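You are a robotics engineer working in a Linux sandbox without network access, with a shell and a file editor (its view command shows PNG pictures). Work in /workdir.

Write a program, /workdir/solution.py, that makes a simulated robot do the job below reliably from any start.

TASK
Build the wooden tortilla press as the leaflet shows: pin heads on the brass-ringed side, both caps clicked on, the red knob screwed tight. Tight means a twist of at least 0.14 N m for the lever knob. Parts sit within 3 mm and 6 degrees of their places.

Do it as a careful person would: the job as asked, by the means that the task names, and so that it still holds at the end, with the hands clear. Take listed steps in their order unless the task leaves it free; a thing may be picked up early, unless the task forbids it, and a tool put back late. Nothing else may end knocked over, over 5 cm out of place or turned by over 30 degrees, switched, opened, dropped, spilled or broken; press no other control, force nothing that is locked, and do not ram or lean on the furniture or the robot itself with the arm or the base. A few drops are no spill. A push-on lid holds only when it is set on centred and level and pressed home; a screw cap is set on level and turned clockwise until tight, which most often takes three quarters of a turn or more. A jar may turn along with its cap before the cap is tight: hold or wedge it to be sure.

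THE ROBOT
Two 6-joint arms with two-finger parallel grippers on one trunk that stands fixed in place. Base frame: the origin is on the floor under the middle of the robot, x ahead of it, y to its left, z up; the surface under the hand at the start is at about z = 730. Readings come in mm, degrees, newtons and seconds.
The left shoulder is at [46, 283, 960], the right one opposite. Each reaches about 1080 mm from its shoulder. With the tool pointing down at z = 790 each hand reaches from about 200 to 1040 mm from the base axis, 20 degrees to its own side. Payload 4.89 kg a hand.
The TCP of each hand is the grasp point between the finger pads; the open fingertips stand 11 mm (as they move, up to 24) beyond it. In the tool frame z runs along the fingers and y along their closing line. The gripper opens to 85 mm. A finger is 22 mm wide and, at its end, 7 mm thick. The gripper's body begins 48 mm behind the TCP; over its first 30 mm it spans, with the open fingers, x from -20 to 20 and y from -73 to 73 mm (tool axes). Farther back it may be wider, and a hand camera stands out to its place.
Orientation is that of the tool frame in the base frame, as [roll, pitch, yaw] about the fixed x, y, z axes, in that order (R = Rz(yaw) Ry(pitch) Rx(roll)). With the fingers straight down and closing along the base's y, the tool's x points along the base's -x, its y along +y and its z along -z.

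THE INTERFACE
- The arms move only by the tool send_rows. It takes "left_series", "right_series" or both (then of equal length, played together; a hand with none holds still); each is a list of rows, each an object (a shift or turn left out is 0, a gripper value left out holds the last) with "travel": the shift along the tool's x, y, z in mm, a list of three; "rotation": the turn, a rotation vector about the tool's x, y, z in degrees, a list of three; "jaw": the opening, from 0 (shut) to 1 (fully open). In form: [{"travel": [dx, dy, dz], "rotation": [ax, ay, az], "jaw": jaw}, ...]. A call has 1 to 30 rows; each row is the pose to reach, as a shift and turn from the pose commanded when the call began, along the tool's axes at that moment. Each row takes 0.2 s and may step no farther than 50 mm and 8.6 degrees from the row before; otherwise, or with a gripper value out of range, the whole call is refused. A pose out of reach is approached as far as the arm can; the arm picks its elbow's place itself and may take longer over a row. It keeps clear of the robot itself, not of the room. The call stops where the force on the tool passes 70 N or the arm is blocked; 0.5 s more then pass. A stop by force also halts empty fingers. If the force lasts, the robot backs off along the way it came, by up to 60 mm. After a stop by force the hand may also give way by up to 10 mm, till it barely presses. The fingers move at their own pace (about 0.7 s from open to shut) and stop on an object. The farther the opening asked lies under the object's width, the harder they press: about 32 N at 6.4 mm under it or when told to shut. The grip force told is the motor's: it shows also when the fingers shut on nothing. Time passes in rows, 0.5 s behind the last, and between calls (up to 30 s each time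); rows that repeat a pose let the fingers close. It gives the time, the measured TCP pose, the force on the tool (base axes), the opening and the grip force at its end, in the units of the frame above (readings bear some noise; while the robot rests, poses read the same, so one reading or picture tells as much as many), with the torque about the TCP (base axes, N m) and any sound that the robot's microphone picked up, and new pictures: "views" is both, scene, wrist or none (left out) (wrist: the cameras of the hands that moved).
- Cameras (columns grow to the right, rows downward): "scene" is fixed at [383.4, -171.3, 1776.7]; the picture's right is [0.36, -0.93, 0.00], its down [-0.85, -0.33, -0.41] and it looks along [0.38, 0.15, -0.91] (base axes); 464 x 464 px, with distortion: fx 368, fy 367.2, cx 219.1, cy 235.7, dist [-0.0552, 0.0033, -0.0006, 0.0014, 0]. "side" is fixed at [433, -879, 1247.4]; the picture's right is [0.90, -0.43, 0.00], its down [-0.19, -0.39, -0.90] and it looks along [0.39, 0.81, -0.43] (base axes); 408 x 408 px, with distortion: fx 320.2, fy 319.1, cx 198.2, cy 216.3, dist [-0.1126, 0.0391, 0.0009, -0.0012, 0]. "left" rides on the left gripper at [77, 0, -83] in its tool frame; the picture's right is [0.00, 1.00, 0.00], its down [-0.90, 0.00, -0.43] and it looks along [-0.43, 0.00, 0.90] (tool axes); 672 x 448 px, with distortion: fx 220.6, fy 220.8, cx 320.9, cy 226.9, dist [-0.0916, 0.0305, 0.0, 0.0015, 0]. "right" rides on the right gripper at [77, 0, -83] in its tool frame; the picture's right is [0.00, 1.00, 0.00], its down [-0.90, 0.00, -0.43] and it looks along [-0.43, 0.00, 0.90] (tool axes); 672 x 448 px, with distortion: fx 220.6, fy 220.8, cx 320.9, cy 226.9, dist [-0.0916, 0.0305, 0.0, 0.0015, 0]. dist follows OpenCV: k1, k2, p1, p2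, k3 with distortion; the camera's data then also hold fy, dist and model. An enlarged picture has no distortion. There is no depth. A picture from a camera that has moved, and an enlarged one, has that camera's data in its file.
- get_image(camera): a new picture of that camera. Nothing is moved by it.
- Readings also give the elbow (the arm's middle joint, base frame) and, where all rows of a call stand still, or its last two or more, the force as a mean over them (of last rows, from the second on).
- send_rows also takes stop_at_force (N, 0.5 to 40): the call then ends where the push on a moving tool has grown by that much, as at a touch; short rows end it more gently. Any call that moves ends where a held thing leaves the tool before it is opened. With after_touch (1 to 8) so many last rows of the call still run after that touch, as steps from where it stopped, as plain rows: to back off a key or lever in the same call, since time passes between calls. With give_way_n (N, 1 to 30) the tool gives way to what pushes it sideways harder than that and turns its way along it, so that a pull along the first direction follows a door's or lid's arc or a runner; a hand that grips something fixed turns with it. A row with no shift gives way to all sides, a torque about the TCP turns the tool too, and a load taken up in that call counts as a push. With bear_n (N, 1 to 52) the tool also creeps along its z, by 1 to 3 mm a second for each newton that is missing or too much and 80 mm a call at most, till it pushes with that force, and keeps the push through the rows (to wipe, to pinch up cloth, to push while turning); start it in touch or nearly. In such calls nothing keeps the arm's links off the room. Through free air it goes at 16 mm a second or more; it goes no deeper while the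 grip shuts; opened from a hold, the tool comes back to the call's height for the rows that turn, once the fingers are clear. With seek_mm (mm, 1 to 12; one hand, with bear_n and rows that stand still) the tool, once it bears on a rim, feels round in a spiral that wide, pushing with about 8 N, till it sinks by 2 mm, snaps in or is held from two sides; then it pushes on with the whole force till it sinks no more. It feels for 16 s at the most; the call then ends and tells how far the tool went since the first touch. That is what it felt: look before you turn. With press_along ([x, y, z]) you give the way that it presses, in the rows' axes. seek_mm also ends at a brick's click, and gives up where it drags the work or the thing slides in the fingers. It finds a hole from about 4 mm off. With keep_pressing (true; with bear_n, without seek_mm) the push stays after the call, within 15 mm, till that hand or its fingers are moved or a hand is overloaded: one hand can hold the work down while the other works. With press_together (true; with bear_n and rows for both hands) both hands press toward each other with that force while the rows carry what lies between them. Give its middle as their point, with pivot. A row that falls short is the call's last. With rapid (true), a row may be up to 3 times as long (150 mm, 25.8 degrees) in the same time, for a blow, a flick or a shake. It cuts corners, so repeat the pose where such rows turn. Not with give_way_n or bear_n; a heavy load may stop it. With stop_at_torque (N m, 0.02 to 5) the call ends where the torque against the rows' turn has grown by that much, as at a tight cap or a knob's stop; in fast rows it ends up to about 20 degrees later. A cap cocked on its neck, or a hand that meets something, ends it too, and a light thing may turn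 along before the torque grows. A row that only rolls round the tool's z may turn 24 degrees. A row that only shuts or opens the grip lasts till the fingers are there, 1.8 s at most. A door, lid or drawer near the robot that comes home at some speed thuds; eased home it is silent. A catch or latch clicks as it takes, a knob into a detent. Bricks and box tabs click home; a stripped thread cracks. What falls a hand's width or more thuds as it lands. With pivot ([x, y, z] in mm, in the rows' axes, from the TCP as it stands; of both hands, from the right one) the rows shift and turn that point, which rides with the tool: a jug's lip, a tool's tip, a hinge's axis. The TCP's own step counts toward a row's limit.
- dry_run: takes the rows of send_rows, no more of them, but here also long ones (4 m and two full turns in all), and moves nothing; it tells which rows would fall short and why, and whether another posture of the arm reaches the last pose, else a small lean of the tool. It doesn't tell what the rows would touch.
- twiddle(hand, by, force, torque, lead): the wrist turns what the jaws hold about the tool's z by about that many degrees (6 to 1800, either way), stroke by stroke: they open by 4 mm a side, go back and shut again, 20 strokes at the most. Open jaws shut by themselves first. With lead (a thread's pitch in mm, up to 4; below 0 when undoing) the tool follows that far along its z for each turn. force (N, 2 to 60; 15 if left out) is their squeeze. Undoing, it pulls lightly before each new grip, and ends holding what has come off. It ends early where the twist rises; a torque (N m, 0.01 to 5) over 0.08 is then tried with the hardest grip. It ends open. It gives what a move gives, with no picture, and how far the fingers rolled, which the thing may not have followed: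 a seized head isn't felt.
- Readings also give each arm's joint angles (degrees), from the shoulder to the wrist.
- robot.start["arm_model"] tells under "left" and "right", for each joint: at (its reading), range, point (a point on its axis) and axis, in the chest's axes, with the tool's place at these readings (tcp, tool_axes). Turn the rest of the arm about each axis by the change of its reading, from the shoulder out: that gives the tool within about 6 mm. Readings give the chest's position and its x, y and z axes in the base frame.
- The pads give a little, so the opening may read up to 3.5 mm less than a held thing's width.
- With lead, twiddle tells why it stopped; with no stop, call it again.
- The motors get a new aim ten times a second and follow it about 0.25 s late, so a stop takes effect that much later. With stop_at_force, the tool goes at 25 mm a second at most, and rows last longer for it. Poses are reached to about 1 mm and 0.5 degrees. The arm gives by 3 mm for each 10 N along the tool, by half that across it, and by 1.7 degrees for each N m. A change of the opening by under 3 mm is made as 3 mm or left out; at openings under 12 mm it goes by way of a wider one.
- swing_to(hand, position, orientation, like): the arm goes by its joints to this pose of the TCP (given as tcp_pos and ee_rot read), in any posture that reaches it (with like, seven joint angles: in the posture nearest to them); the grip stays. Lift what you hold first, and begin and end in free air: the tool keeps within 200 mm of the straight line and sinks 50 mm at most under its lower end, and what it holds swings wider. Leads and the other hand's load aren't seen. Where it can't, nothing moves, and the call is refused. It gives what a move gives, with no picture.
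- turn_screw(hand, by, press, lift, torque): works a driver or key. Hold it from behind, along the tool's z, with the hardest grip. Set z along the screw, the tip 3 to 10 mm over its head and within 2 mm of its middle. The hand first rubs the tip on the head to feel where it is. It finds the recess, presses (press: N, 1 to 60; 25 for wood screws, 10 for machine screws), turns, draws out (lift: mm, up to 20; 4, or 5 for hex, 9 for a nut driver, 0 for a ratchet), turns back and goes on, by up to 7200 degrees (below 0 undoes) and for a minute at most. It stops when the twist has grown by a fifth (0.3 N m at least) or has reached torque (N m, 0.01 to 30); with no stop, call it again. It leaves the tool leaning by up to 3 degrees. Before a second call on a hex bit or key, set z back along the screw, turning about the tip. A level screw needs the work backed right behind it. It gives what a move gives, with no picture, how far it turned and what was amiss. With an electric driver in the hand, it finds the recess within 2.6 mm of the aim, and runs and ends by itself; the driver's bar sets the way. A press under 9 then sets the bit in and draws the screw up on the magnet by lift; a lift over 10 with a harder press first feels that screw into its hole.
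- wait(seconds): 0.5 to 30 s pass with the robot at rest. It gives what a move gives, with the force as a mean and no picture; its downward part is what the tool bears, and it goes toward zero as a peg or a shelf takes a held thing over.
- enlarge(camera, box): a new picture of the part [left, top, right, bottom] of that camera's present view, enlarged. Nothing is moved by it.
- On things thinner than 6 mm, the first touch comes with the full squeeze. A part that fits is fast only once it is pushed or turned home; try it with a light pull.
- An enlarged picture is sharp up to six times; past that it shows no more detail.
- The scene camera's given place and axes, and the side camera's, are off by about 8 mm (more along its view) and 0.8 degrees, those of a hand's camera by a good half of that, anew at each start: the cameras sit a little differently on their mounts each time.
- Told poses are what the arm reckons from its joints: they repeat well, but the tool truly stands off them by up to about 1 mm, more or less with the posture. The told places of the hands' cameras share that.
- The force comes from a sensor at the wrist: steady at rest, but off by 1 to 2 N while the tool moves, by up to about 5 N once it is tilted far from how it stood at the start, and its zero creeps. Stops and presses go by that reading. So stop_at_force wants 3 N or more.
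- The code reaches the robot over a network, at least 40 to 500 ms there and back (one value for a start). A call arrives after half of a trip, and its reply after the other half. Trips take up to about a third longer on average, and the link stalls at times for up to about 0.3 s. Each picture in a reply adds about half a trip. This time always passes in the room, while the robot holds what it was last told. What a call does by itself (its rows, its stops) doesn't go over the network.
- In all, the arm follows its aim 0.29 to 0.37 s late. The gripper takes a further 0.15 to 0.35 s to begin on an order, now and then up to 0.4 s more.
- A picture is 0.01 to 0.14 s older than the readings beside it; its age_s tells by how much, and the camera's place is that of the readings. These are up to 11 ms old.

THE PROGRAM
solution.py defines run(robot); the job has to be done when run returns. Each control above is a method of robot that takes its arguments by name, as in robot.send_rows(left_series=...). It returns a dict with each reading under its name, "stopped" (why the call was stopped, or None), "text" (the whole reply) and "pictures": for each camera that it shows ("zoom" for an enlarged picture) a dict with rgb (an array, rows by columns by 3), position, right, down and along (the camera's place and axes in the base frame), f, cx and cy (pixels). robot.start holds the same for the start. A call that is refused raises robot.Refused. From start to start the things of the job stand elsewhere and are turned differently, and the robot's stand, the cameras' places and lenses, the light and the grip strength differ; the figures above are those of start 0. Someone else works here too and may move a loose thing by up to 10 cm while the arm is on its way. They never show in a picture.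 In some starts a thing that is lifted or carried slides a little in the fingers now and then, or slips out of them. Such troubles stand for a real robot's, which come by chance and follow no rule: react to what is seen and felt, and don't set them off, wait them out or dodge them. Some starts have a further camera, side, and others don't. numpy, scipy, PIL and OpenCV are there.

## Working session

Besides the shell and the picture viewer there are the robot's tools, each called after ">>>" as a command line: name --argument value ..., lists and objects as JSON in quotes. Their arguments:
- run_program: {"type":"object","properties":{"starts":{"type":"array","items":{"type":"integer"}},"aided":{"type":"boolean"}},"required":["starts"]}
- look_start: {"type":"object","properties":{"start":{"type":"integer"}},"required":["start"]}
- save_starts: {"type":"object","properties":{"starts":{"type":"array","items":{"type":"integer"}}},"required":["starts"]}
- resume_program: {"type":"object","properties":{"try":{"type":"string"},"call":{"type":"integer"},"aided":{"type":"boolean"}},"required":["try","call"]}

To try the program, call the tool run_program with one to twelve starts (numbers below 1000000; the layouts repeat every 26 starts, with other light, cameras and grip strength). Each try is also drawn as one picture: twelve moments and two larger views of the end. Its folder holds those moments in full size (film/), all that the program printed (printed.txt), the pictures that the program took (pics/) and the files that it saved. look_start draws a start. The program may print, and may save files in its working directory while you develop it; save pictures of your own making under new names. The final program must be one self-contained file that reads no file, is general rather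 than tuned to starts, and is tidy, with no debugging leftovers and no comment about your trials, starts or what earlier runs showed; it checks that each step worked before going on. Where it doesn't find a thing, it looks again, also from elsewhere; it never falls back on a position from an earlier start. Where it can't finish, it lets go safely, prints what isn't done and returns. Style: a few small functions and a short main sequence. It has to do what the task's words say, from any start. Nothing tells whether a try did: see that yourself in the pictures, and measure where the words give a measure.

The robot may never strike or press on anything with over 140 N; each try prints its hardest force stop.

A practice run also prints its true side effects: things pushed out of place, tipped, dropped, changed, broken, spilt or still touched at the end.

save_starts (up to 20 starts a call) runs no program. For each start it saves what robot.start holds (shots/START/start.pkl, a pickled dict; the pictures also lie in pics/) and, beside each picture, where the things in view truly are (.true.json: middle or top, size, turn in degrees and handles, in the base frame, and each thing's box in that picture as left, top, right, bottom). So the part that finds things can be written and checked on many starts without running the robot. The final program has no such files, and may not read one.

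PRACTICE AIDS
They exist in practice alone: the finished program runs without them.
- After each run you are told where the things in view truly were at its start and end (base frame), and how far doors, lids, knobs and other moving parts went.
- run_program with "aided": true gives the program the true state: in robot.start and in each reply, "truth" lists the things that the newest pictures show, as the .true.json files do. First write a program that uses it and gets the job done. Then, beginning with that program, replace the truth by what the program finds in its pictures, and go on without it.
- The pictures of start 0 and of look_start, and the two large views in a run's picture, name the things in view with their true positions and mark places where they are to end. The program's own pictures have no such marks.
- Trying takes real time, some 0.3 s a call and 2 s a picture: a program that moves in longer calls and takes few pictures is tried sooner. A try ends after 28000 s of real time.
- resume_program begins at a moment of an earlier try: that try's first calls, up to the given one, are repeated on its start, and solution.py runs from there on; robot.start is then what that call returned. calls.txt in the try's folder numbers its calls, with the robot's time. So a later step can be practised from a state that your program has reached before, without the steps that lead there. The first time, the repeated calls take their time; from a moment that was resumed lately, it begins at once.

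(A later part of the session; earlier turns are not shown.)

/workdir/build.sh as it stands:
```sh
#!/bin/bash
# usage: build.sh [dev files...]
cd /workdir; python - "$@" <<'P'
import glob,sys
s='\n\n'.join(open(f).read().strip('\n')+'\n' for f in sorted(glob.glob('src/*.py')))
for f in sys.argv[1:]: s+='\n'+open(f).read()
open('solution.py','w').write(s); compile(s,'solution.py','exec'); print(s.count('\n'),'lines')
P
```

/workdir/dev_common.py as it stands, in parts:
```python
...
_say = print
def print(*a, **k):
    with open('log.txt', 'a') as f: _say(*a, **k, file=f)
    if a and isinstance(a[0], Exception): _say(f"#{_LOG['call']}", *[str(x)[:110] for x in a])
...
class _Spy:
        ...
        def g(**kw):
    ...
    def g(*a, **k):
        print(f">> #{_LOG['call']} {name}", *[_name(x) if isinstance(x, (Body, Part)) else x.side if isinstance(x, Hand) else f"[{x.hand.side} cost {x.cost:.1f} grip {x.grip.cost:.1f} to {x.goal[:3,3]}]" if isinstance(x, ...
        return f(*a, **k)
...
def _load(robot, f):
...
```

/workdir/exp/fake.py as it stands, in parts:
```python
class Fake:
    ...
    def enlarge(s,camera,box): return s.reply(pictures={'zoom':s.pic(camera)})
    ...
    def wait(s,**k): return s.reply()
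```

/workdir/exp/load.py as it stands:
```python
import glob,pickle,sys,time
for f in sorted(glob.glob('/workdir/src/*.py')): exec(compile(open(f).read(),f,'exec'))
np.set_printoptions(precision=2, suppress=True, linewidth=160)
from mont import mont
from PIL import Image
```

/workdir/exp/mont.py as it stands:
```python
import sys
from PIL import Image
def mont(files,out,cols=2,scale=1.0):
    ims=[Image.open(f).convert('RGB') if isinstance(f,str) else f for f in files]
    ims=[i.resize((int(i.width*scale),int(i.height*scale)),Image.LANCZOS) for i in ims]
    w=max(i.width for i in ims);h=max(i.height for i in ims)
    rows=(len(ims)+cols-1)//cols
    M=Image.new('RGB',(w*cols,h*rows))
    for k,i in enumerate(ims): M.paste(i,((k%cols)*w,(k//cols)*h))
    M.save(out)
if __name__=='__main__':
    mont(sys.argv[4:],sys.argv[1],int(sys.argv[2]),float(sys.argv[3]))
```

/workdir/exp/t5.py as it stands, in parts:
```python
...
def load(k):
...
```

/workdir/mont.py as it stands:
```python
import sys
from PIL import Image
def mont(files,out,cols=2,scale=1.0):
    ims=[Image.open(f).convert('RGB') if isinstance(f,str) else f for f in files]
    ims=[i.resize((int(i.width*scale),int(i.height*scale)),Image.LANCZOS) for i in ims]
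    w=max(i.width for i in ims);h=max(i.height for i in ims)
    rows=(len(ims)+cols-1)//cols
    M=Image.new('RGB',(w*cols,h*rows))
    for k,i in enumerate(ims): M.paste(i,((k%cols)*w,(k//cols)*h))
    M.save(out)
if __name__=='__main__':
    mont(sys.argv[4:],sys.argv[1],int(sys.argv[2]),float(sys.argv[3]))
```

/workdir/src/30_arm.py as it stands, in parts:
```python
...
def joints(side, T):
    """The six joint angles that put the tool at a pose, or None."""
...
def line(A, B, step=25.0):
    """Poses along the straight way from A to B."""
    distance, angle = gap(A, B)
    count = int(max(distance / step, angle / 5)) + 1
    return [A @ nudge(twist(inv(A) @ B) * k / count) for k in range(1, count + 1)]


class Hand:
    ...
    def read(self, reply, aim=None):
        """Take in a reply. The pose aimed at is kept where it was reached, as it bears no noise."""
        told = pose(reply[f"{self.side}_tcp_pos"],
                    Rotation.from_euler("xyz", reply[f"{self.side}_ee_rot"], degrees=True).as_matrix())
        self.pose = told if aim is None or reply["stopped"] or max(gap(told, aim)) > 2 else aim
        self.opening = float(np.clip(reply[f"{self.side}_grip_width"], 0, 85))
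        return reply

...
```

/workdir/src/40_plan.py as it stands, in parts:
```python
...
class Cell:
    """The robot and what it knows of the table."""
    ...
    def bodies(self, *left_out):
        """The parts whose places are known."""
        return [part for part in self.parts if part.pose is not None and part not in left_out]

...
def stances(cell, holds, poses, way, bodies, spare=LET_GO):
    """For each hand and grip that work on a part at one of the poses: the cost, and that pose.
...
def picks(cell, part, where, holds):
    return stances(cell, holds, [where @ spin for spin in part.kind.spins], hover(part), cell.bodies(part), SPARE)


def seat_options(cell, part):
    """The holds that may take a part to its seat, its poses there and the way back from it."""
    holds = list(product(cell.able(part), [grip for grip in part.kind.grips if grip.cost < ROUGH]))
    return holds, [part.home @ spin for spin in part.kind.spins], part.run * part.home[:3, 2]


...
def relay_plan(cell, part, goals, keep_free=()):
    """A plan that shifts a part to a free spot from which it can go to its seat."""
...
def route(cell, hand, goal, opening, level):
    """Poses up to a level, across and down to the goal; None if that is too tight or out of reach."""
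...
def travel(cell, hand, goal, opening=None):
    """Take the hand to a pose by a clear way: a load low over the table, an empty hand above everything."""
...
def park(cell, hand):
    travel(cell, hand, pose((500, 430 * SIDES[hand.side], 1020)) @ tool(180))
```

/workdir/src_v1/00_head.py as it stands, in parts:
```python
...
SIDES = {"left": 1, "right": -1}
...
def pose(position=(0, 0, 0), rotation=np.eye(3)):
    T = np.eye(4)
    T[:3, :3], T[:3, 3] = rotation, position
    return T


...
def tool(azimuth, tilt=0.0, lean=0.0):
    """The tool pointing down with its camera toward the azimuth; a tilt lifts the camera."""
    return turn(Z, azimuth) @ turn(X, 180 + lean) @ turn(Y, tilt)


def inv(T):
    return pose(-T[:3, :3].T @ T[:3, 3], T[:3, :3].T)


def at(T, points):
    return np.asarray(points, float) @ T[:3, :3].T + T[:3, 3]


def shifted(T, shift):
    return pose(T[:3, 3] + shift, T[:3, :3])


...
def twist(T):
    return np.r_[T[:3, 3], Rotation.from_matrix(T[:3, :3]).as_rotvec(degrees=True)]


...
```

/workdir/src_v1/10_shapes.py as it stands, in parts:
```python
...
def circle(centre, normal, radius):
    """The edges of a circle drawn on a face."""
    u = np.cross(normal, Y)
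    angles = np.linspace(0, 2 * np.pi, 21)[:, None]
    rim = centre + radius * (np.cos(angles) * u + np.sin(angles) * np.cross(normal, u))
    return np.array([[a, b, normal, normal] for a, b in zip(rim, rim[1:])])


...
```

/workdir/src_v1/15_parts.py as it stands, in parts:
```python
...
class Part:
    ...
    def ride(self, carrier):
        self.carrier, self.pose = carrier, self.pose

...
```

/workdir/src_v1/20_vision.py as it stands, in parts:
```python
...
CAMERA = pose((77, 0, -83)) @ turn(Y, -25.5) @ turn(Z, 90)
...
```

```bash
cd /workdir && grep -v -E "^>>|checkpoint|found:" runs/018_start2/log.txt | cut -c1-200 | sed -n 18,125p
```

```text
   held lid true-believed [-1.7 -0.7 -2.2] t1 -> [-1.7 -0.7 -2.2] t1
   fit o005 f294 base sup 0.96 [-1.5  -0.    0.11  0.    0.    0.19]
   fit o006 f294 lid sup 0.96 [-0.01 -0.01 -0.   -0.01 -0.   -0.  ]
   fit o006 f294 lid sup 0.96 [-0.01 -0.   -0.01 -0.   -0.    0.  ]
   held lid true-believed [-1.4 -0.5 -2.3] t1 -> [-1.4 -0.4 -2.2] t1
   fit o006 f294 base sup 0.96 [ 1.61 -0.01 -0.11 -0.   -0.   -0.3 ]
   fit o007 f294 lid sup 0.95 [ 0.   -0.   -0.   -0.01 -0.01 -0.  ]
   fit o007 f294 lid sup 0.95 [ 0.   -0.   -0.01 -0.   -0.01 -0.  ]
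   held lid true-believed [-1.6 -0.6 -2.8] t1 -> [-1.6 -0.6 -2.8] t1
   fit o007 f294 base sup 0.96 [-0.14  0.    0.01  0.    0.    0.04]
 #64 send_rows {'stop_at_force': 14} l p[825.2 -84.8 851.6] F[-0.5  0.1 -5.5] T[-0.02 -0.06  0.03] w29.9 
 #65 send_rows {'stop_at_force': 14} l p[825.4 -84.9 808.4] F[-1.7  0.  -2.2] T[ 0.02 -0.28  0.1 ] w29.9 stopped in row 27 (left hand): touch
   fit o008 f342 lid sup 0.85 [-0.3  -4.83 -0.12  0.01 -0.04  0.05]
   measured lid true-believed [-5.2  0.4 -1. ] t0 off seat [-0.3  -4.83 -0.12  0.01 -0.04  0.05]
   fit o009 f760 lid pin sup 0.81 [-0.26 -1.5   0.88  3.44 -0.   -0.23]
   fit o009 f760 lid pin sup 0.57 [-0.14 -1.89 -0.92  2.45 -0.   -0.17]
   measured lid pin true-believed [-0.9  1.6 -0.3] t94
 #75 send_rows {'stop_at_force': 8} l p[776.2 264.6 758.5] F[-0.3 -1.1  1.9] T[ 0.13 -0.04  0.03] w33.6 
 #78 send_rows {'stop_at_force': 6} l p[746.6 227.3 758.3] F[-2.1  1.   1.9] T[-0.13 -0.13 -0.08] w17.7 
   fit o010 f779 lid pin sup 0.86 [ 0.3  -0.6   1.93 -0.24  0.    0.02]
   fit o010 f779 lid pin sup 0.43 [-0.01  1.59 -2.13  2.8   0.   -0.19]
   measured lid pin true-believed [-0.6 -0.2  0.2] t94
 #88 send_rows {'stop_at_force': 8} r p[745.2 225.7 757.9] F[0.6 0.3 0.6] T[-0.06  0.09  0.01] w34.5 
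   fit o011 f899 lid pin sup 0.93 [-0.57 -0.1  -0.42  0.19  0.04 -0.02]
   fit o011 f899 lid pin sup 0.98 [ 0.37 -0.11 -5.18  0.29  3.06 -0.05]
   held lid pin true-believed [-1.  -0.6  0.3] t90 -> [-0.9 -1.  -0.3] t90
   fit o011 f899 base sup 0.83 [ 0.86 -0.48 -0.47 -0.01  0.   -0.04]
 #96 send_rows {'stop_at_force': 5} r p[ 736.1 -183.2  810.7] F[-0.5  0.5  0. ] T[-0.12 -0.06 -0.06] w17.2 
 #97 send_rows {'stop_at_force': 5} r p[ 733.3 -147.3  810.8] F[-1.5 -2.2  0.2] T[-0.15 -0.02 -0.02] w17.2 
   fit o012 f301 base sup 0.96 [-0.51 -0.47 -0.11 -0.02  0.01  0.12]
   fit o012 f301 base sup 0.76 [ 0.73  0.45  0.07  0.01 -0.    0.18]
   measured base true-believed [-1.1 -0.6 -0.6] t0
   fit o013 f1286 lid cap sup 0.99 [ 0.01 -0.91  0.2  -0.   -0.    0.05]
   measured lid cap true-believed [-1.5  0.1 -0.7] t0
 #108 send_rows {'stop_at_force': 8} r p[ 941.2 -270.9  755. ] F[ 0.7 -0.3  0.6] T[-0.01  0.11  0.05] w34.5 
 #111 send_rows {'stop_at_force': 6} r p[ 787.1 -253.2  755.7] F[0.7 0.7 1.3] T[-0.11  0.12  0.02] w17.7 
   fit o014 f1280 lid cap sup 0.99 [ 1.4   0.29  0.24 -0.   -0.    0.03]
   measured lid cap true-believed [-1.9 -0.3 -0.7] t0
 #121 send_rows {'stop_at_force': 8} l p[ 784.  -244.9  757. ] F[-0.2  0.3  1.9] T[-0.03 -0.1   0.06] w34.5 
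   fit o015 f944 lid cap sup 0.86 [-0.44 -0.03  0.01 -0.15  0.08 -0.  ]
   fit o015 f944 lid cap sup 0.84 [-0.5  -0.12 -1.   -0.15  1.14 -0.  ]
   held lid cap true-believed [-0.7 -0.4 -3.6] t89 -> [-0.7 -0.5 -4. ] t89
   fit o015 f944 base sup 0.62 [ 0.1   0.01 -0.4  -0.01  0.   -0.03]
   fit o016 f944 lid cap sup 0.85 [-0.02 -0.05  0.03 -0.15  0.07 -0.  ]
   fit o016 f944 lid cap sup 0.83 [-0.14 -0.1  -1.19 -0.01  1.56  0.01]
   held lid cap true-believed [-0.9 -0.6 -3.8] t89 -> [-0.9 -0.7 -3.8] t89
   fit o016 f944 base sup 0.50 [ 0.02  0.01 -0.05 -0.    0.   -0.  ]
 #132 send_rows {'stop_at_force': 3} r p[ 734.7 -162.7  804.4] F[0.  0.3 0.1] T[-0.12  0.01 -0.02] w0.0 stopped in row 17 (right hand): touch
 #134 send_rows {'stop_at_force': 6} l p[722.4 -26.6 801.2] F[ 0.4 -0.6  0.2] T[ 0.11 -0.02 -0.01] w17.7 stopped in row 9 (left hand): touch
 #137 send_rows {'stop_at_force': 6} l p[722.4 -28.  801.1] F[ 0.6 -0.6 -0.1] T[ 0.11  0.   -0.03] w17.7 stopped in row 5 (left hand): touch
 #140 send_rows {'stop_at_force': 6} l p[722.2 -30.4 802.9] F[ 0.1 -0.6  1. ] T[ 0.07 -0.04  0.02] w17.7 stopped in row 6 (left hand): touch
 #143 send_rows {'stop_at_force': 6} l p[722.1 -32.7 803.1] F[ 0.5 -0.9  1.7] T[ 0.09 -0.03  0.  ] w17.7 stopped in row 5 (left hand): touch
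 #144 send_rows {'stop_at_force': 30} l p[722.6 -37.4 804. ] F[0.1 2.1 2.1] T[ 0.05 -0.05  0.03] w17.7 r p[ 735.1 -162.5  805.6] F[-0.1 -1.8  1.4] T[-0.2  -0.02 -0.02] w0.0 stopped in row 21 (left han
the lid cap did not click on
 #152 send_rows {'stop_at_force': 6} l p[ 784.9 -244.4  757.6] F[-1.2  0.9  3.6] T[-0.02 -0.15  0.04] w17.7 
   fit o017 f319 base sup 0.92 [-0.27  0.38  0.2   0.   -0.    0.05]
   fit o017 f319 base sup 0.79 [ 0.31 -0.56  0.12  0.   -0.    0.01]
   measured base true-believed [ 0.3 -0.5 -0.9] t0
   fit o018 f1280 lid cap sup 0.99 [ 0.97 -0.96  0.31  0.   -0.    0.09]
   measured lid cap true-believed [-1.3 -0.3 -0.8] t0
 #182 send_rows {'stop_at_force': 8} l p[ 783.4 -245.2  756.8] F[0.4 0.2 1.5] T[-0.06 -0.13  0.04] w34.0 
   fit o019 f944 lid cap sup 0.87 [ 0.02 -0.03  0.06 -0.14  0.06  0.  ]
   fit o019 f944 lid cap sup 0.85 [-0.03 -0.1  -1.02 -0.08  1.21  0.  ]
   held lid cap true-believed [-0.3 -0.  -3.5] t89 -> [-0.3 -0.1 -3.5] t89
   fit o019 f944 base sup 0.59 [-0.09 -1.03  0.56  0.01 -0.   -0.01]
 #190 send_rows {'stop_at_force': 3} r p[ 733.6 -162.1  807.8] F[-0.8  1.1  0.7] T[-0.15 -0.1  -0.07] w0.0 stopped in row 18 (right hand): touch
 #192 send_rows {'stop_at_force': 6} l p[722.1 -27.2 803.9] F[ 0.5 -0.6  0.8] T[ 0.13  0.   -0.02] w17.7 stopped in row 9 (left hand): touch
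 #195 send_rows {'stop_at_force': 6} l p[722.5 -27.5 801.9] F[ 0.  -0.7  0.9] T[ 0.22 -0.04  0.01] w17.7 stopped in row 5 (left hand): touch
 #198 send_rows {'stop_at_force': 6} l p[722.7 -31.4 805.5] F[ 0.1 -1.1  0.8] T[ 0.12  0.01 -0.06] w17.7 stopped in row 6 (left hand): touch
 #201 send_rows {'stop_at_force': 6} l p[721.3 -31.6 804.3] F[ 0.3 -0.1  0.9] T[ 0.1  -0.05  0.03] w17.7 stopped in row 4 (left hand): touch
 #204 send_rows {'stop_at_force': 6} l p[724.6 -31.4 803.7] F[ 0.2 -0.9  0.4] T[ 0.17 -0.05  0.  ] w17.7 stopped in row 4 (left hand): touch
 #207 send_rows {'stop_at_force': 6} l p[722.6 -33.6 801.8] F[ 0.1 -0.4  0.2] T[ 0.13 -0.04  0.01] w17.7 stopped in row 4 (left hand): touch
 #208 send_rows {'stop_at_force': 30} l p[723.7 -39.  800.5] F[-0.3  1.1 -0.6] T[ 0.16 -0.02  0.  ] w17.2 r p[ 735.1 -164.3  809.7] F[ 0.3 -1.6  0.4] T[-0.23 -0.04 -0.03] w0.0 stopped in row 23 (left 
the lid cap did not click on
 #216 send_rows {'stop_at_force': 6} l p[ 783.7 -245.1  757.4] F[-0.8  1.1  3.4] T[-0.07 -0.12 -0.01] w17.2 
   fit o020 f318 base sup 0.94 [-0.35 -0.18  0.18  0.    0.01  0.04]
   fit o020 f318 base sup 0.76 [ 0.5   0.01  0.23  0.   -0.    0.01]
   measured base true-believed [ 0.1 -0.3 -0.9] t0
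   fit o021 f1280 lid cap sup 0.98 [ 1.43 -1.01  0.32  0.    0.   -0.21]
   measured lid cap true-believed [-2.4  0.2 -0.8] t0
 #246 send_rows {'stop_at_force': 8} l p[ 776.  -245.1  757. ] F[0.1 0.  1.7] T[-0.02 -0.07  0.08] w34.5 
   fit o022 f944 lid cap sup 0.86 [ 0.33 -0.01  0.08 -0.18  0.09  0.  ]
   fit o022 f944 lid cap sup 0.86 [ 0.25 -0.1  -1.51 -0.    1.84  0.01]
   held lid cap true-believed [-0.4 -0.1 -4.4] t89 -> [-0.3 -0.2 -4. ] t89
   fit o022 f944 base sup 0.63 [ 0.19 -0.7   0.97  0.02 -0.01 -0.06]
 #254 send_rows {'stop_at_force': 3} r p[ 735.4 -164.2  807.7] F[-0.2  0.3  1.1] T[-0.19 -0.01 -0.01] w0.0 stopped in row 17 (right hand): touch
 #256 send_rows {'stop_at_force': 6} l p[722.  -30.7 805.5] F[ 0.1 -1.3  0.8] T[ 0.08 -0.03 -0.02] w17.7 stopped in row 10 (left hand): touch
 #259 send_rows {'stop_at_force': 6} l p[723.  -30.8 803.8] F[0.  0.5 1.9] T[ 0.09  0.03 -0.09] w17.7 stopped in row 4 (left hand): touch
 #262 send_rows {'stop_at_force': 6} l p[723.7 -32.7 805. ] F[ 0.4 -1.2 -0.1] T[ 0.12 -0.01 -0.02] w17.7 stopped in row 5 (left hand): touch
 #265 send_rows {'stop_at_force': 6} l p[722.5 -36.7 805.4] F[2.1 0.8 2.2] T[ 0.05 -0.01  0.  ] w17.7 
 #266 send_rows {'stop_at_force': 30} l p[723.3 -39.2 805.6] F[1.3 0.2 2.8] T[ 0.16  0.04 -0.06] w17.7 r p[ 736.6 -164.4  809.4] F[ 0.6 -2.3  1. ] T[-0.14 -0.02 -0.01] w0.0 heard: snap / stopped in ro
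   fit o023 f296 base sup 0.60 [-5.56 -6.14  0.38  0.   -0.   -0.89]
   fit o023 f296 base sup 0.69 [ 4.98 -1.12  0.63 -0.    0.   -0.79]
   measured base true-believed [ 0.   4.6 -2.5] t0
   fit o024 f642 block sup 0.97 [-0.29 -0.31  0.92 -0.    0.    0.24]
   measured block true-believed [-0.8 -0.4 -1. ] t0
 #278 send_rows {'stop_at_force': 8} r p[ 714.6 -314.7  757.3] F[-1.2  0.   0.7] T[ 0.02 -0.17  0.03] w45.5 
   fit o025 f378 block sup 0.99 [-0.1  -0.   -0.32  0.03  0.03  0.06]
   fit o025 f378 block sup 0.99 [-0.1  -0.1  -0.44 -0.04  0.03  0.07]
   held block true-believed [-0.4  0.2 -1.1] t0 -> [-0.4  0.3 -0.8] t0
   fit o025 f378 lid sup 0.82 [-4.4  -0.68 -1.01  0.01  0.01  0.53]
   fit o026 f379 block sup 0.99 [ 0.03 -0.06 -0.07 -0.01 -0.02  0.01]
   fit o026 f379 block sup 0.99 [ 0.03 -0.13 -0.15 -0.07 -0.02  0.02]
   held block true-believed [-1.  -0.1 -1.7] t0 -> [-1.1 -0.2 -1.7] t0
   fit o026 f379 lid sup 0.79 [-0.34 -1.22 -0.12  0.   -0.    0.2 ]
   fit o027 f379 block sup 0.99 [ 0.01 -0.06 -0.05 -0.01 -0.02 -0.  ]
   fit o027 f379 block sup 0.99 [ 0.01 -0.09 -0.08 -0.04 -0.02 -0.01]
   held block true-believed [-1.  -0.6 -0.9] t0 -> [-1.  -0.6 -0.9] t0
```

```bash
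cd /workdir && python mont.py v/a.png 2 1 runs/018_start2/o008.png runs/018_start2/o015.png runs/018_start2/o023.png runs/018_start2/o025.png && echo ok
```

```text
ok
```

View /workdir/v/a.png

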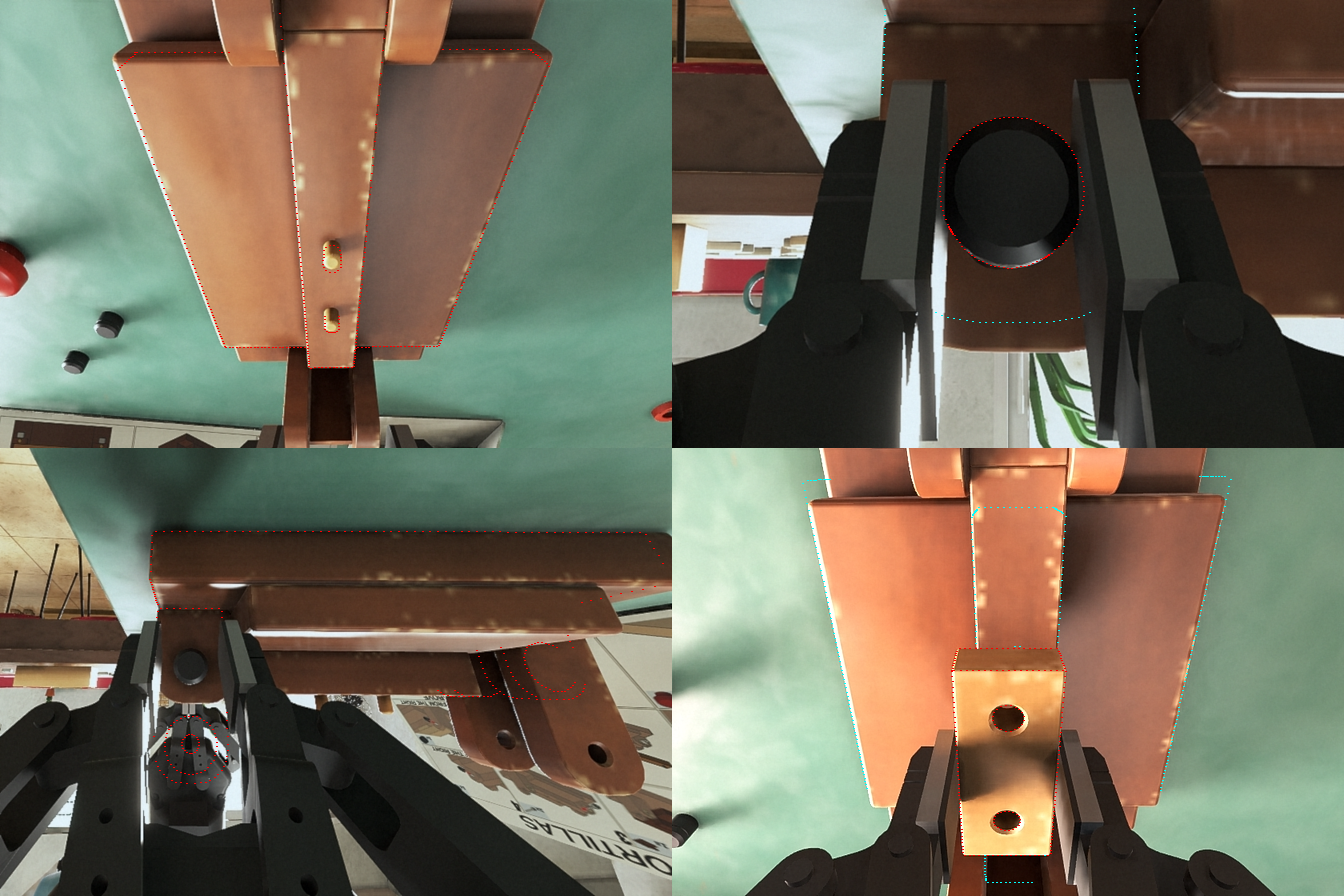

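```bash
cd /workdir && cat > exp/u1.py <<'P'
exec(open('/workdir/exp/load.py').read())
for k in (0,1,2,3,4,5,6,28,54):
    s=pickle.load(open(f'shots/{k}/start.pkl','rb'))
    out=[]
    for d in SIDES:
        T=pose(s[d+'_tcp_pos'],Rotation.from_euler('xyz',s[d+'_ee_rot'],degrees=True).as_matrix()); p=s['pictures'][d]
        C=pose(p['position'],Rotation.from_matrix(np.c_[p['right'],p['down'],p['along']]).as_matrix())
        out.append(twist(inv(CAMERA)@inv(T)@C))
    print(k,*out)
for f in sorted(glob.glob('runs/018_start*/state*.pkl'))[::3]:
    d=pickle.load(open(f,'rb')); print(f,*[twist(inv(CAMERA)@m) for m in d['mounts']])
P
python exp/u1.py | awk '!s[substr($0,1,16)]++'; grep -E "held|measured" runs/018_start[035]/log.txt | cut -c10-150 | sed 's/log.txt:  //; s/true-believed//' | grep held
```

```text
0 [ 0.2   0.4   0.08 -0.11 -0.07  0.05] [-0.2   1.03 -0.06 -0.08 -0.1  -0.02]
1 [-0.2  -0.31 -0.04 -0.01  0.05 -0.12] [ 0.2  -0.18 -0.68  0.08  0.02 -0.07]
2 [ 0.39  0.13  0.13 -0.05 -0.06 -0.08] [-0.05  0.77 -0.34  0.04 -0.07 -0.06]
3 [-0.45  0.49  0.12 -0.02  0.   -0.06] [-0.7   0.22 -0.23 -0.02  0.01 -0.02]
4 [-0.35  0.13 -0.27 -0.04  0.03  0.05] [-0.3  -1.76 -0.73 -0.06  0.04  0.06]
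5 [ 0.23 -0.41  0.06  0.06  0.07  0.09] [0.65 0.59 0.02 0.12 0.04 0.01]
6 [ 0.2  -0.32 -0.26 -0.06  0.03 -0.1 ] [ 0.5   0.04 -0.31 -0.01  0.04 -0.04]
28 [ 0.65  0.31 -0.18 -0.02 -0.03  0.  ] [-0.19  0.95 -0.25 -0.01  0.02  0.09]
54 [ 0.11 -0.06 -0.44  0.03 -0.01  0.01] [ 0.54  0.35 -0.28  0.03  0.01  0.08]
runs/018_start0/state114.pkl [-3.61  2.19  3.1   0.18  0.31 -0.15] [ 0.66 -2.54 -8.44  0.18 -0.04 -0.31]
runs/018_start1/state55.pkl [-0.03  3.06 -1.3   0.11 -0.03  0.06] [-0.6  -0.95  6.05  0.24  0.23 -0.07]
runs/018_start2/state158.pkl [-3.17 -0.39  3.44  0.31  0.07  0.15] [-2.04 -7.76  5.45  0.34 -0.08 -0.19]
runs/018_start3/state151.pkl [-1.23 -1.48 -4.79  0.18  0.17  0.12] [-0.72  5.74 -9.86 -0.19  0.19  0.47]
runs/018_start4/state124.pkl [-0.88 -2.9   0.56  0.27  0.02  0.12] [-1.69  5.69  6.18  0.35  0.05  0.13]
runs/018_start5/state101.pkl [-0.97  2.11  6.86  0.12  0.14 -0.15] [2.32 2.67 1.65 0.08 0.28 0.34]
start0/ held lid  [-0.2 -0.6 -0.5] t0 -> [-0.6 -0.2 -0.1] t0
start0/ held lid  [ 0.1  0.4 -0.6] t0 -> [ 0.1  0.4 -0.6] t0
start0/ held lid pin  [-0.3 -0.8 -0.3] t90 -> [-0.1 -0.6 -0.9] t90
start0/ held lid pin  [-0.7 -0.6 -0.5] t90 -> [-0.7 -0.5 -0.6] t90
start0/ held lid cap  [ 2.  10.  -1.4] t90 -> [-1.1 -0.6 -0.5] t90
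start0/ held lid cap  [-1.1 -0.9 -0.1] t92 -> [-1.2 -1.2 -0. ] t92
start0/ held block  [-0.4  0.5 -0.9] t0 -> [-0.4  0.5 -0.7] t0
start0/ held lever  [-2.9  1.1 -1.2] t0 -> [-2.8  1.3 -1.2] t0
start0/ held lever  [-3.4  1.6 -0.5] t0 -> [-3.4  1.7 -0.5] t0
start0/ held lever pin  [ 0.  -0.1  0.1] t90 -> [-0.  -0.2 -0.4] t90
start0/ held lever cap  [-0.6  0.4 -1.1] t90 -> [-0.6 -0.  -0.8] t90
start0/ held knob  [-1.2  0.3  0.9] t1 -> [-1.7  0.1  0.7] t1
start3/ held lid  [-1.7 -0.2  1.4] t0 -> [-1.2  0.1  1.4] t0
start3/ held lid  [-1.9 -0.   0.6] t0 -> [-1.8 -0.   0.6] t0
start3/ held lid pin  [-0.5  0.6  0. ] t90 -> [-1.1  0.6  0.3] t90
start3/ held lid cap  [0.9 0.3 0.5] t90 -> [ 0.9  0.  -0.2] t90
start3/ held lid cap  [ 0.2 -0.4 -0.2] t89 -> [ 0.2 -0.6 -0.2] t89
start3/ held lid cap  [ 0.2 -0.3 -0.3] t90 -> [ 0.2 -0.4 -0.2] t90
start3/ held block  [ 0.8  1.1 -0.5] t0 -> [ 0.7  1.2 -0.5] t0
start3/ held lever  [1.6 0.6 0.2] t0 -> [1.6 0.8 0.1] t0
start3/ held lever pin  [-0.2  0.  -0.3] t89 -> [-0.3 -0.2  0.1] t89
start3/ held lever cap  [-0.  -0.4 -0.2] t90 -> [ 0.1 -0.7 -0.3] t90
start3/ held lever cap  [-0.  -0.1 -0.3] t90 -> [ 0.  -0.4 -0.2] t90
start3/ held knob  [0.6 0.2 1.6] t1 -> [0.6 0.9 1.3] t1
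start5/ held lid  [ 1.2 -1.5  1.2] t0 -> [ 0.9 -1.4  1.1] t0
start5/ held lid  [ 0.9 -1.3  0.7] t0 -> [ 0.9 -1.3  0.8] t0
start5/ held lid pin  [ 0.7 -2.1  1.2] t90 -> [ 0.5 -1.7  1.2] t90
start5/ held lid pin  [ 0.4 -1.   1.1] t90 -> [ 0.4 -0.7  1.2] t90
start5/ held lid pin  [ 0.1 -1.7  0.9] t90 -> [ 0.1 -1.5  1. ] t90
start5/ held lid cap  [-0.4 -2.1 -1.4] t90 -> [-0.3 -2.4 -1. ] t90
start5/ held lid cap  [-0.5 -2.3 -0.7] t90 -> [-0.5 -2.5 -0.7] t90
start5/ held block  [-0.4 -0.5  0.6] t0 -> [-0.6 -0.3  0.6] t0
start5/ held lever  [ 0.3 -1.2 -0.1] t0 -> [ 0.3 -1.  -0. ] t0
start5/ held lever  [-0.2 -1.  -0.6] t1 -> [-0.2 -1.1 -0.3] t1
start5/ held lever pin  [ 1.  -2.4  0.7] t90 -> [ 0.3 -1.9  0.8] t90
start5/ held lever pin  [ 1.3 -2.2  0. ] t90 -> [ 1.3 -1.9  0.2] t90
start5/ held lever cap  [-0.1 -0.8 -0.3] t90 -> [ 0.1 -1.3 -0.2] t90
start5/ held lever cap  [-0.  -1.3 -0. ] t90 -> [ 0.  -1.7  0. ] t90
start5/ held knob  [-0.5 -1.3  2. ] t0 -> [-1.1 -0.8  1.7] t0
start5/ held knob  [-0.8 -0.8  1.8] t0 -> [-0.9 -0.8  2. ] t0
```

```bash
cd /workdir && cat > exp/m4.py <<'P'
def run(robot):
    cell=Cell(robot)
    for hand in cell.hands:
        for k,(x,y,az,tilt) in enumerate(((640,300,180,30),(700,200,140,0),(700,100,220,20),(600,250,180,0))):
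            goal=pose((x,y*SIDES[hand.side],1000))@tool(az,tilt)
            travel(cell,hand,goal)
            for j in range(2):
                w=robot.wait(seconds=0.5)
                r=robot.enlarge(camera=hand.side,box=[200,100,500,300]); p=r['pictures']['zoom']; d=hand.side
                C=pose(p['position'],Rotation.from_matrix(np.c_[p['right'],p['down'],p['along']]).as_matrix())
                T=pose(w[d+'_tcp_pos'],Rotation.from_euler('xyz',w[d+'_ee_rot'],degrees=True).as_matrix())
                _say(d[0],k,'cam-tcp',twist(inv(T)@C@inv(CAMERA)),'tcp-goal',twist(inv(goal)@T),'cam-goal',twist(inv(goal)@C@inv(CAMERA))[:3])
        park(cell,hand)
P
./build.sh dev_common.py exp/m4.py
```

```text
1342 lines
```

>>> run_program --starts '[2]' --aided true

```text
start 2: the program ran to its end; ended at 59 s after 42 calls; force stops 0; side effects: none; picture: runs/019_start2/film.png
truly, at the start (base frame, mm): press base middle [833.0, -83.0, 790.0], turned 72.0 degrees; press lid middle [931.0, 176.0, 759.0], turned 7.0 degrees; pressure block middle [715.0, -316.0, 737.0], turned 143.0 degrees; press lever middle [823.0, -471.0, 749.0], turned -77.0 degrees; hinge pin middle [710.0, 98.0, 737.0], turned 8.0 degrees; hinge pin middle [794.0, 220.0, 737.0], turned 37.0 degrees; lever knob middle [885.0, -309.0, 745.0], turned 32.0 degrees; pin cap middle [945.0, -262.0, 738.0], turned 25.0 degrees; pin cap middle [1001.0, -316.0, 738.0], turned -98.0 degrees
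truly, at the end (base frame, mm): press base middle [833.0, -83.0, 790.0], turned 72.0 degrees; press lid middle [931.0, 176.0, 759.0], turned 7.0 degrees; pressure block middle [715.0, -316.0, 737.0], turned 143.0 degrees; press lever middle [823.0, -471.0, 749.0], turned -77.0 degrees; hinge pin middle [710.0, 98.0, 737.0], turned 8.0 degrees; hinge pin middle [794.0, 220.0, 737.0], turned 37.0 degrees; lever knob middle [885.0, -309.0, 745.0], turned 32.0 degrees; pin cap middle [945.0, -262.0, 738.0], turned 25.0 degrees; pin cap middle [1001.0, -316.0, 738.0], turned -98.0 degrees; domino box middle [450.0, -730.0, 775.0], turned 4.0 degrees
l 0 cam-tcp [-0.44 -0.07 -0.29  0.03 -0.02  0.02] tcp-goal [ 0.37 -0.2  -0.25  0.15 -0.   -0.09] cam-goal [-0.07 -0.27 -0.53]
l 0 cam-tcp [-0.39 -0.06 -0.37  0.03 -0.02  0.01] tcp-goal [ 0.32 -0.2  -0.16  0.15 -0.   -0.09] cam-goal [-0.07 -0.26 -0.53]
l 1 cam-tcp [-0.24  0.42 -0.44  0.02 -0.01 -0.08] tcp-goal [ 0.51 -0.17  0.    0.   -0.1   0.  ] cam-goal [ 0.27  0.26 -0.45]
l 1 cam-tcp [-0.24  0.42 -0.34  0.02 -0.01 -0.08] tcp-goal [ 0.51 -0.17  0.    0.   -0.1   0.  ] cam-goal [ 0.27  0.25 -0.34]
l 2 cam-tcp [-0.29 -0.02 -0.35  0.08  0.05  0.01] tcp-goal [ 0.05  0.14 -0.09 -0.13  0.   -0.19] cam-goal [-0.24  0.12 -0.44]
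l 2 cam-tcp [-0.29 -0.02 -0.35  0.08  0.05  0.01] tcp-goal [ 0.05  0.14 -0.09 -0.13  0.   -0.19] cam-goal [-0.24  0.12 -0.44]
l 3 cam-tcp [-0.28  0.3   0.01  0.07 -0.02 -0.03] tcp-goal [-0.2 -0.2  0.   0.3  0.1 -0. ] cam-goal [-0.48  0.1   0.01]
l 3 cam-tcp [-0.28  0.3  -0.09  0.07 -0.02 -0.03] tcp-goal [-0.2 -0.2  0.   0.3  0.1 -0. ] cam-goal [-0.48  0.1  -0.09]
r 0 cam-tcp [-0.34 -0.36 -0.66  0.03 -0.07 -0.02] tcp-goal [ 0.37 -0.4   0.56 -0.05  0.1   0.09] cam-goal [ 0.03 -0.76 -0.1 ]
r 0 cam-tcp [-0.42 -0.36 -0.72  0.03 -0.07 -0.02] tcp-goal [ 0.46 -0.4   0.61 -0.05  0.1   0.09] cam-goal [ 0.03 -0.76 -0.1 ]
r 1 cam-tcp [-0.57  0.16 -0.32  0.04 -0.06 -0.06] tcp-goal [ 0.1  -0.35 -0.3  -0.1   0.2   0.  ] cam-goal [-0.47 -0.18 -0.62]
r 1 cam-tcp [-0.57  0.16 -0.32  0.04 -0.06 -0.06] tcp-goal [ 0.1  -0.35 -0.3  -0.1   0.2   0.  ] cam-goal [-0.47 -0.18 -0.62]
r 2 cam-tcp [ 0.01 -0.56 -0.29  0.07  0.05 -0.01] tcp-goal [ 0.42 -0.11  0.26  0.23  0.2  -0.09] cam-goal [ 0.43 -0.67 -0.03]
r 2 cam-tcp [ 0.14 -0.57 -0.24  0.07  0.05 -0.01] tcp-goal [ 0.35 -0.18  0.23  0.23  0.2  -0.09] cam-goal [ 0.49 -0.75 -0.01]
r 3 cam-tcp [-0.91 -0.05 -0.44  0.05 -0.    0.01] tcp-goal [ 0.9  0.   0.   0.2  0.2 -0.1] cam-goal [-0.01 -0.04 -0.43]
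r 3 cam-tcp [-0.91 -0.05 -0.54  0.05 -0.    0.01] tcp-goal [ 0.9  0.   0.   0.2  0.2 -0.1] cam-goal [-0.02 -0.04 -0.54]
```

```bash
cd /workdir && cat > exp/off.py <<'P'
exec(open('/workdir/exp/load.py').read()); exec(open('/workdir/dev_common.py').read()); exec(open('/workdir/exp/fake.py').read())
print=_say
def state(f):
    R=Fake(pickle.load(open('/workdir/shots/0/start.pkl','rb'))); cell=_load(R,f)
    for h in cell.hands: h.pose=R.T[h.side]=pose((500, 430 * SIDES[h.side], 1020)) @ tool(180)
    return cell
def draw(cell,name,extra=()):
    im=np.full((600,1100,3),255,np.uint8); px=lambda p:np.c_[500-p[:,1],1150-p[:,0]].astype(np.int32)
    cv2.line(im,(0,int(1150-cell.edge)),(1100,int(1150-cell.edge)),(0,150,0))
    for (u,v),z in zip(px(cell.clutter),cell.clutter[:,2]): cv2.circle(im,(int(u),int(v)),1,(0,0,255) if z>790 else (255,150,0))
    for c,bs in (((0,0,0),[(b.shape,b.pose) for b in cell.bodies()]),((255,0,255),extra)):
        for sh,T in bs:
            for s in sh.solids: cv2.polylines(im,[cv2.convexHull(px(at(T,s.corners)))],True,c)
    cv2.imwrite(name,im)
P
cat > exp/u2.py <<'P'
exec(open('/workdir/exp/off.py').read())
for f,n in (('runs/018_start4/state32.pkl','a'),('runs/018_start1/state72.pkl','b')):
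    cell=state(f); lid=cell.parts[1]; print('edge',cell.edge)
    goals=stances(cell,*seat_options(cell,lid),cell.bodies(lid)); print('goals',[(h.side,round(g.cost,1),round(v[0],1)) for (h,g),v in goals.items()])
    src=picks(cell,lid,lid.pose,product(cell.hands,lid.kind.grips)); print('src',[(h.side,round(g.cost,1),round(v[0],1)) for (h,g),v in src.items()])
    draw(cell,f'v/{n}.png')
P
python exp/u2.py && python mont.py v/c.png 1 0.7 v/a.png v/b.png
```

```text
edge 660.0
goals [('left', 0.8, np.float64(0.4)), ('left', 1.5, np.float64(0.8)), ('left', 0.8, np.float64(2.8)), ('left', 1.5, np.float64(3.2)), ('right', 0.0, np.float64(0.1)), ('right', 0.8, np.float64(0.4)), ('right', 1.5, np.float64(0.8)), ('right', 0.0, np.float64(1.3)), ('right', 0.8, np.float64(1.5)), ('right', 1.5, np.float64(1.9)), ('right', 2.2, np.float64(2.6))]
src [('left', 0.8, np.float64(1.0)), ('left', 1.5, np.float64(0.8)), ('left', 5.0, np.float64(4.1)), ('left', 5.8, np.float64(2.9)), ('left', 6.5, np.float64(3.3)), ('left', 7.4, np.float64(4.8)), ('left', 9.8, np.float64(7.0)), ('left', 6.5, np.float64(3.7)), ('right', 7.2, np.float64(7.1))]
edge 660.0
goals [('left', 0.0, np.float64(0.7)), ('left', 0.8, np.float64(1.6)), ('right', 0.0, np.float64(0.3)), ('right', 0.8, np.float64(0.6)), ('right', 0.8, np.float64(0.8)), ('right', 1.5, np.float64(3.4)), ('right', 0.0, np.float64(0.0)), ('right', 0.8, np.float64(0.4)), ('right', 0.8, np.float64(1.6)), ('right', 1.5, np.float64(2.7))]
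src [('left', 9.8, np.float64(7.1)), ('left', 9.8, np.float64(7.1)), ('left', 7.4, np.float64(7.5)), ('left', 9.8, np.float64(6.8)), ('left', 7.4, np.float64(7.5)), ('left', 9.8, np.float64(6.8)), ('left', 9.8, np.float64(8.2)), ('left', 9.8, np.float64(8.2))]
```

View /workdir/v/c.png

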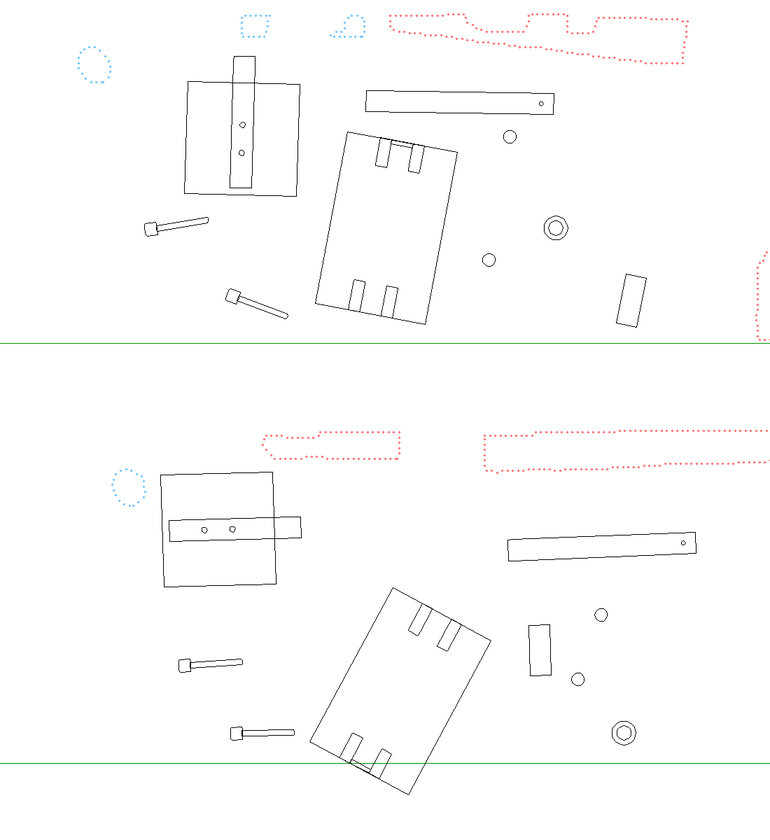

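View /workdir/runs/018_start1/film.png

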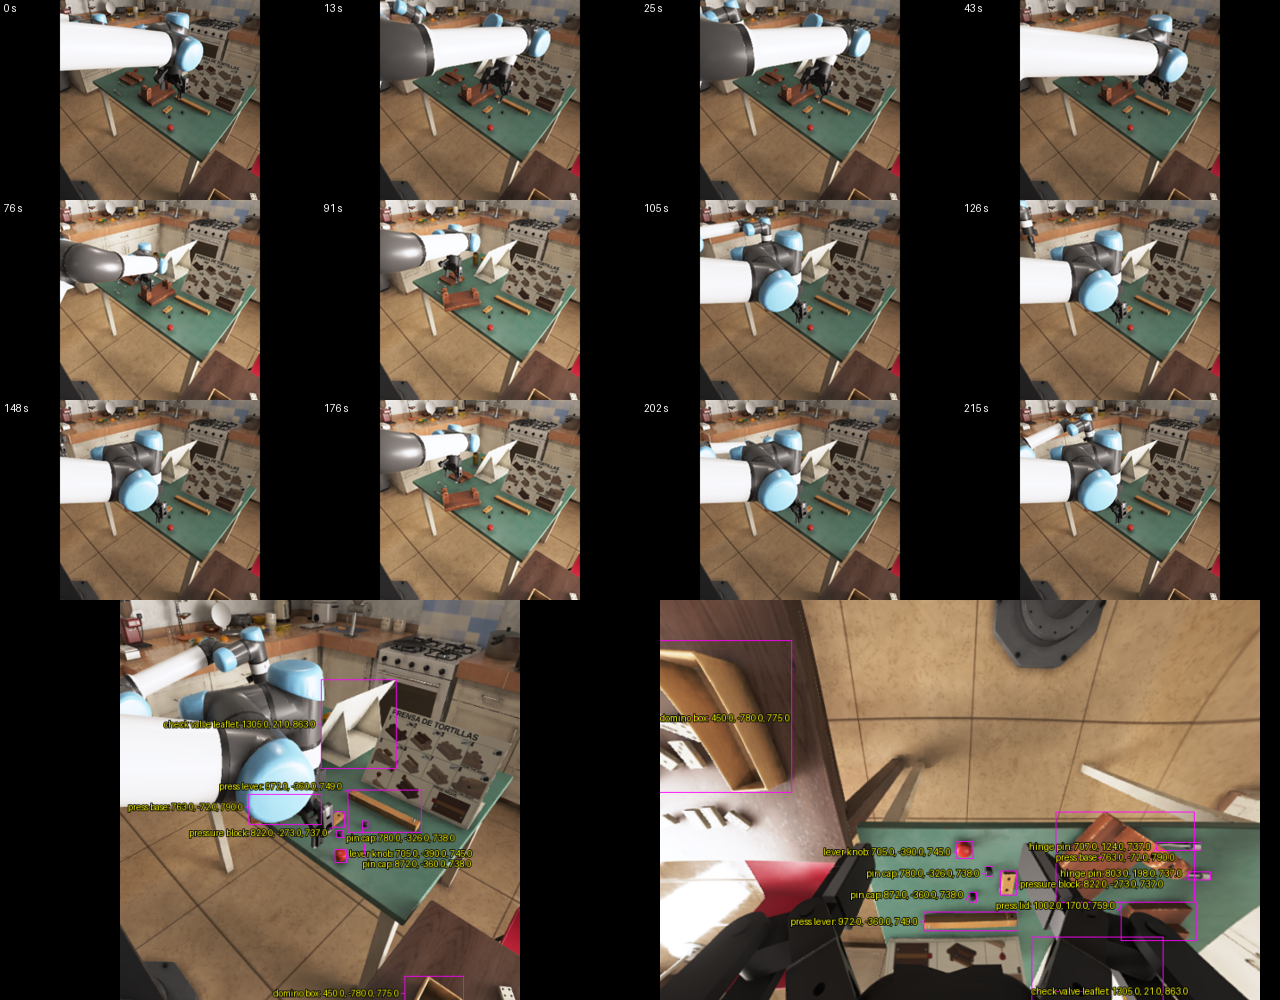

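```bash
cd /workdir && cat > exp/u2.py <<'P'
exec(open('/workdir/exp/off.py').read())
cell=state('runs/018_start1/state72.pkl'); lid=cell.parts[1]
goals=stances(cell,*seat_options(cell,lid),cell.bodies(lid))
t=time.time(); plan=relay_plan(cell,lid,goals); print(time.time()-t,plan.cost,twist(plan.goal),twist(plan.grip.pose))
lid.pose=shifted(plan.source,(3.2,-1,0)); h=plan.hand; h.pose=lid.pose@plan.grip.pose; h.opening=30
print(joints(h.side,h.pose),[joints(h.side,shifted(h.pose,z*Z)) for z in (25,50,110)])
h.part=lid; lid.ride(h)
goal=shifted(plan.goal,20*Z)@plan.grip.pose; print(joints(h.side,goal))
_c=cell.clearance
def c(*a):
    r=_c(*a); log.append(round(r,1)); return r
cell.clearance=c
for level in (25,50,110):
    log=[]; print(level,route(cell,h,goal,30,level) is not None,log)
P
python exp/u2.py
```

```text
0.927344560623169 15.267550837735552 [930. 175. 730.  -0.  -0. -90.] [   2.75  -50.     53.23  120.95 -120.95  -12.71]
[ -3.26  74.22  27.04  78.05   1.   -85.28] [array([ -3.26,  72.89,  26.05,  78.05,   1.  , -85.28]), array([ -3.26,  71.84,  24.51,  78.05,   1.  , -85.28]), array([ -3.26,  70.88,  17.68,  78.05,   1.  , -85.28])]
[-11.14  64.36  40.39  92.35  11.77  11.38]
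25 False [12.0, 12.0, 12.0, np.float64(11.6), np.float64(9.6)]
50 False [12.0, 12.0, 12.0, 12.0, np.float64(11.6), np.float64(9.6)]
110 False [12.0, 12.0, 12.0, 12.0, 12.0, 12.0, np.float64(11.5), np.float64(9.5)]
```

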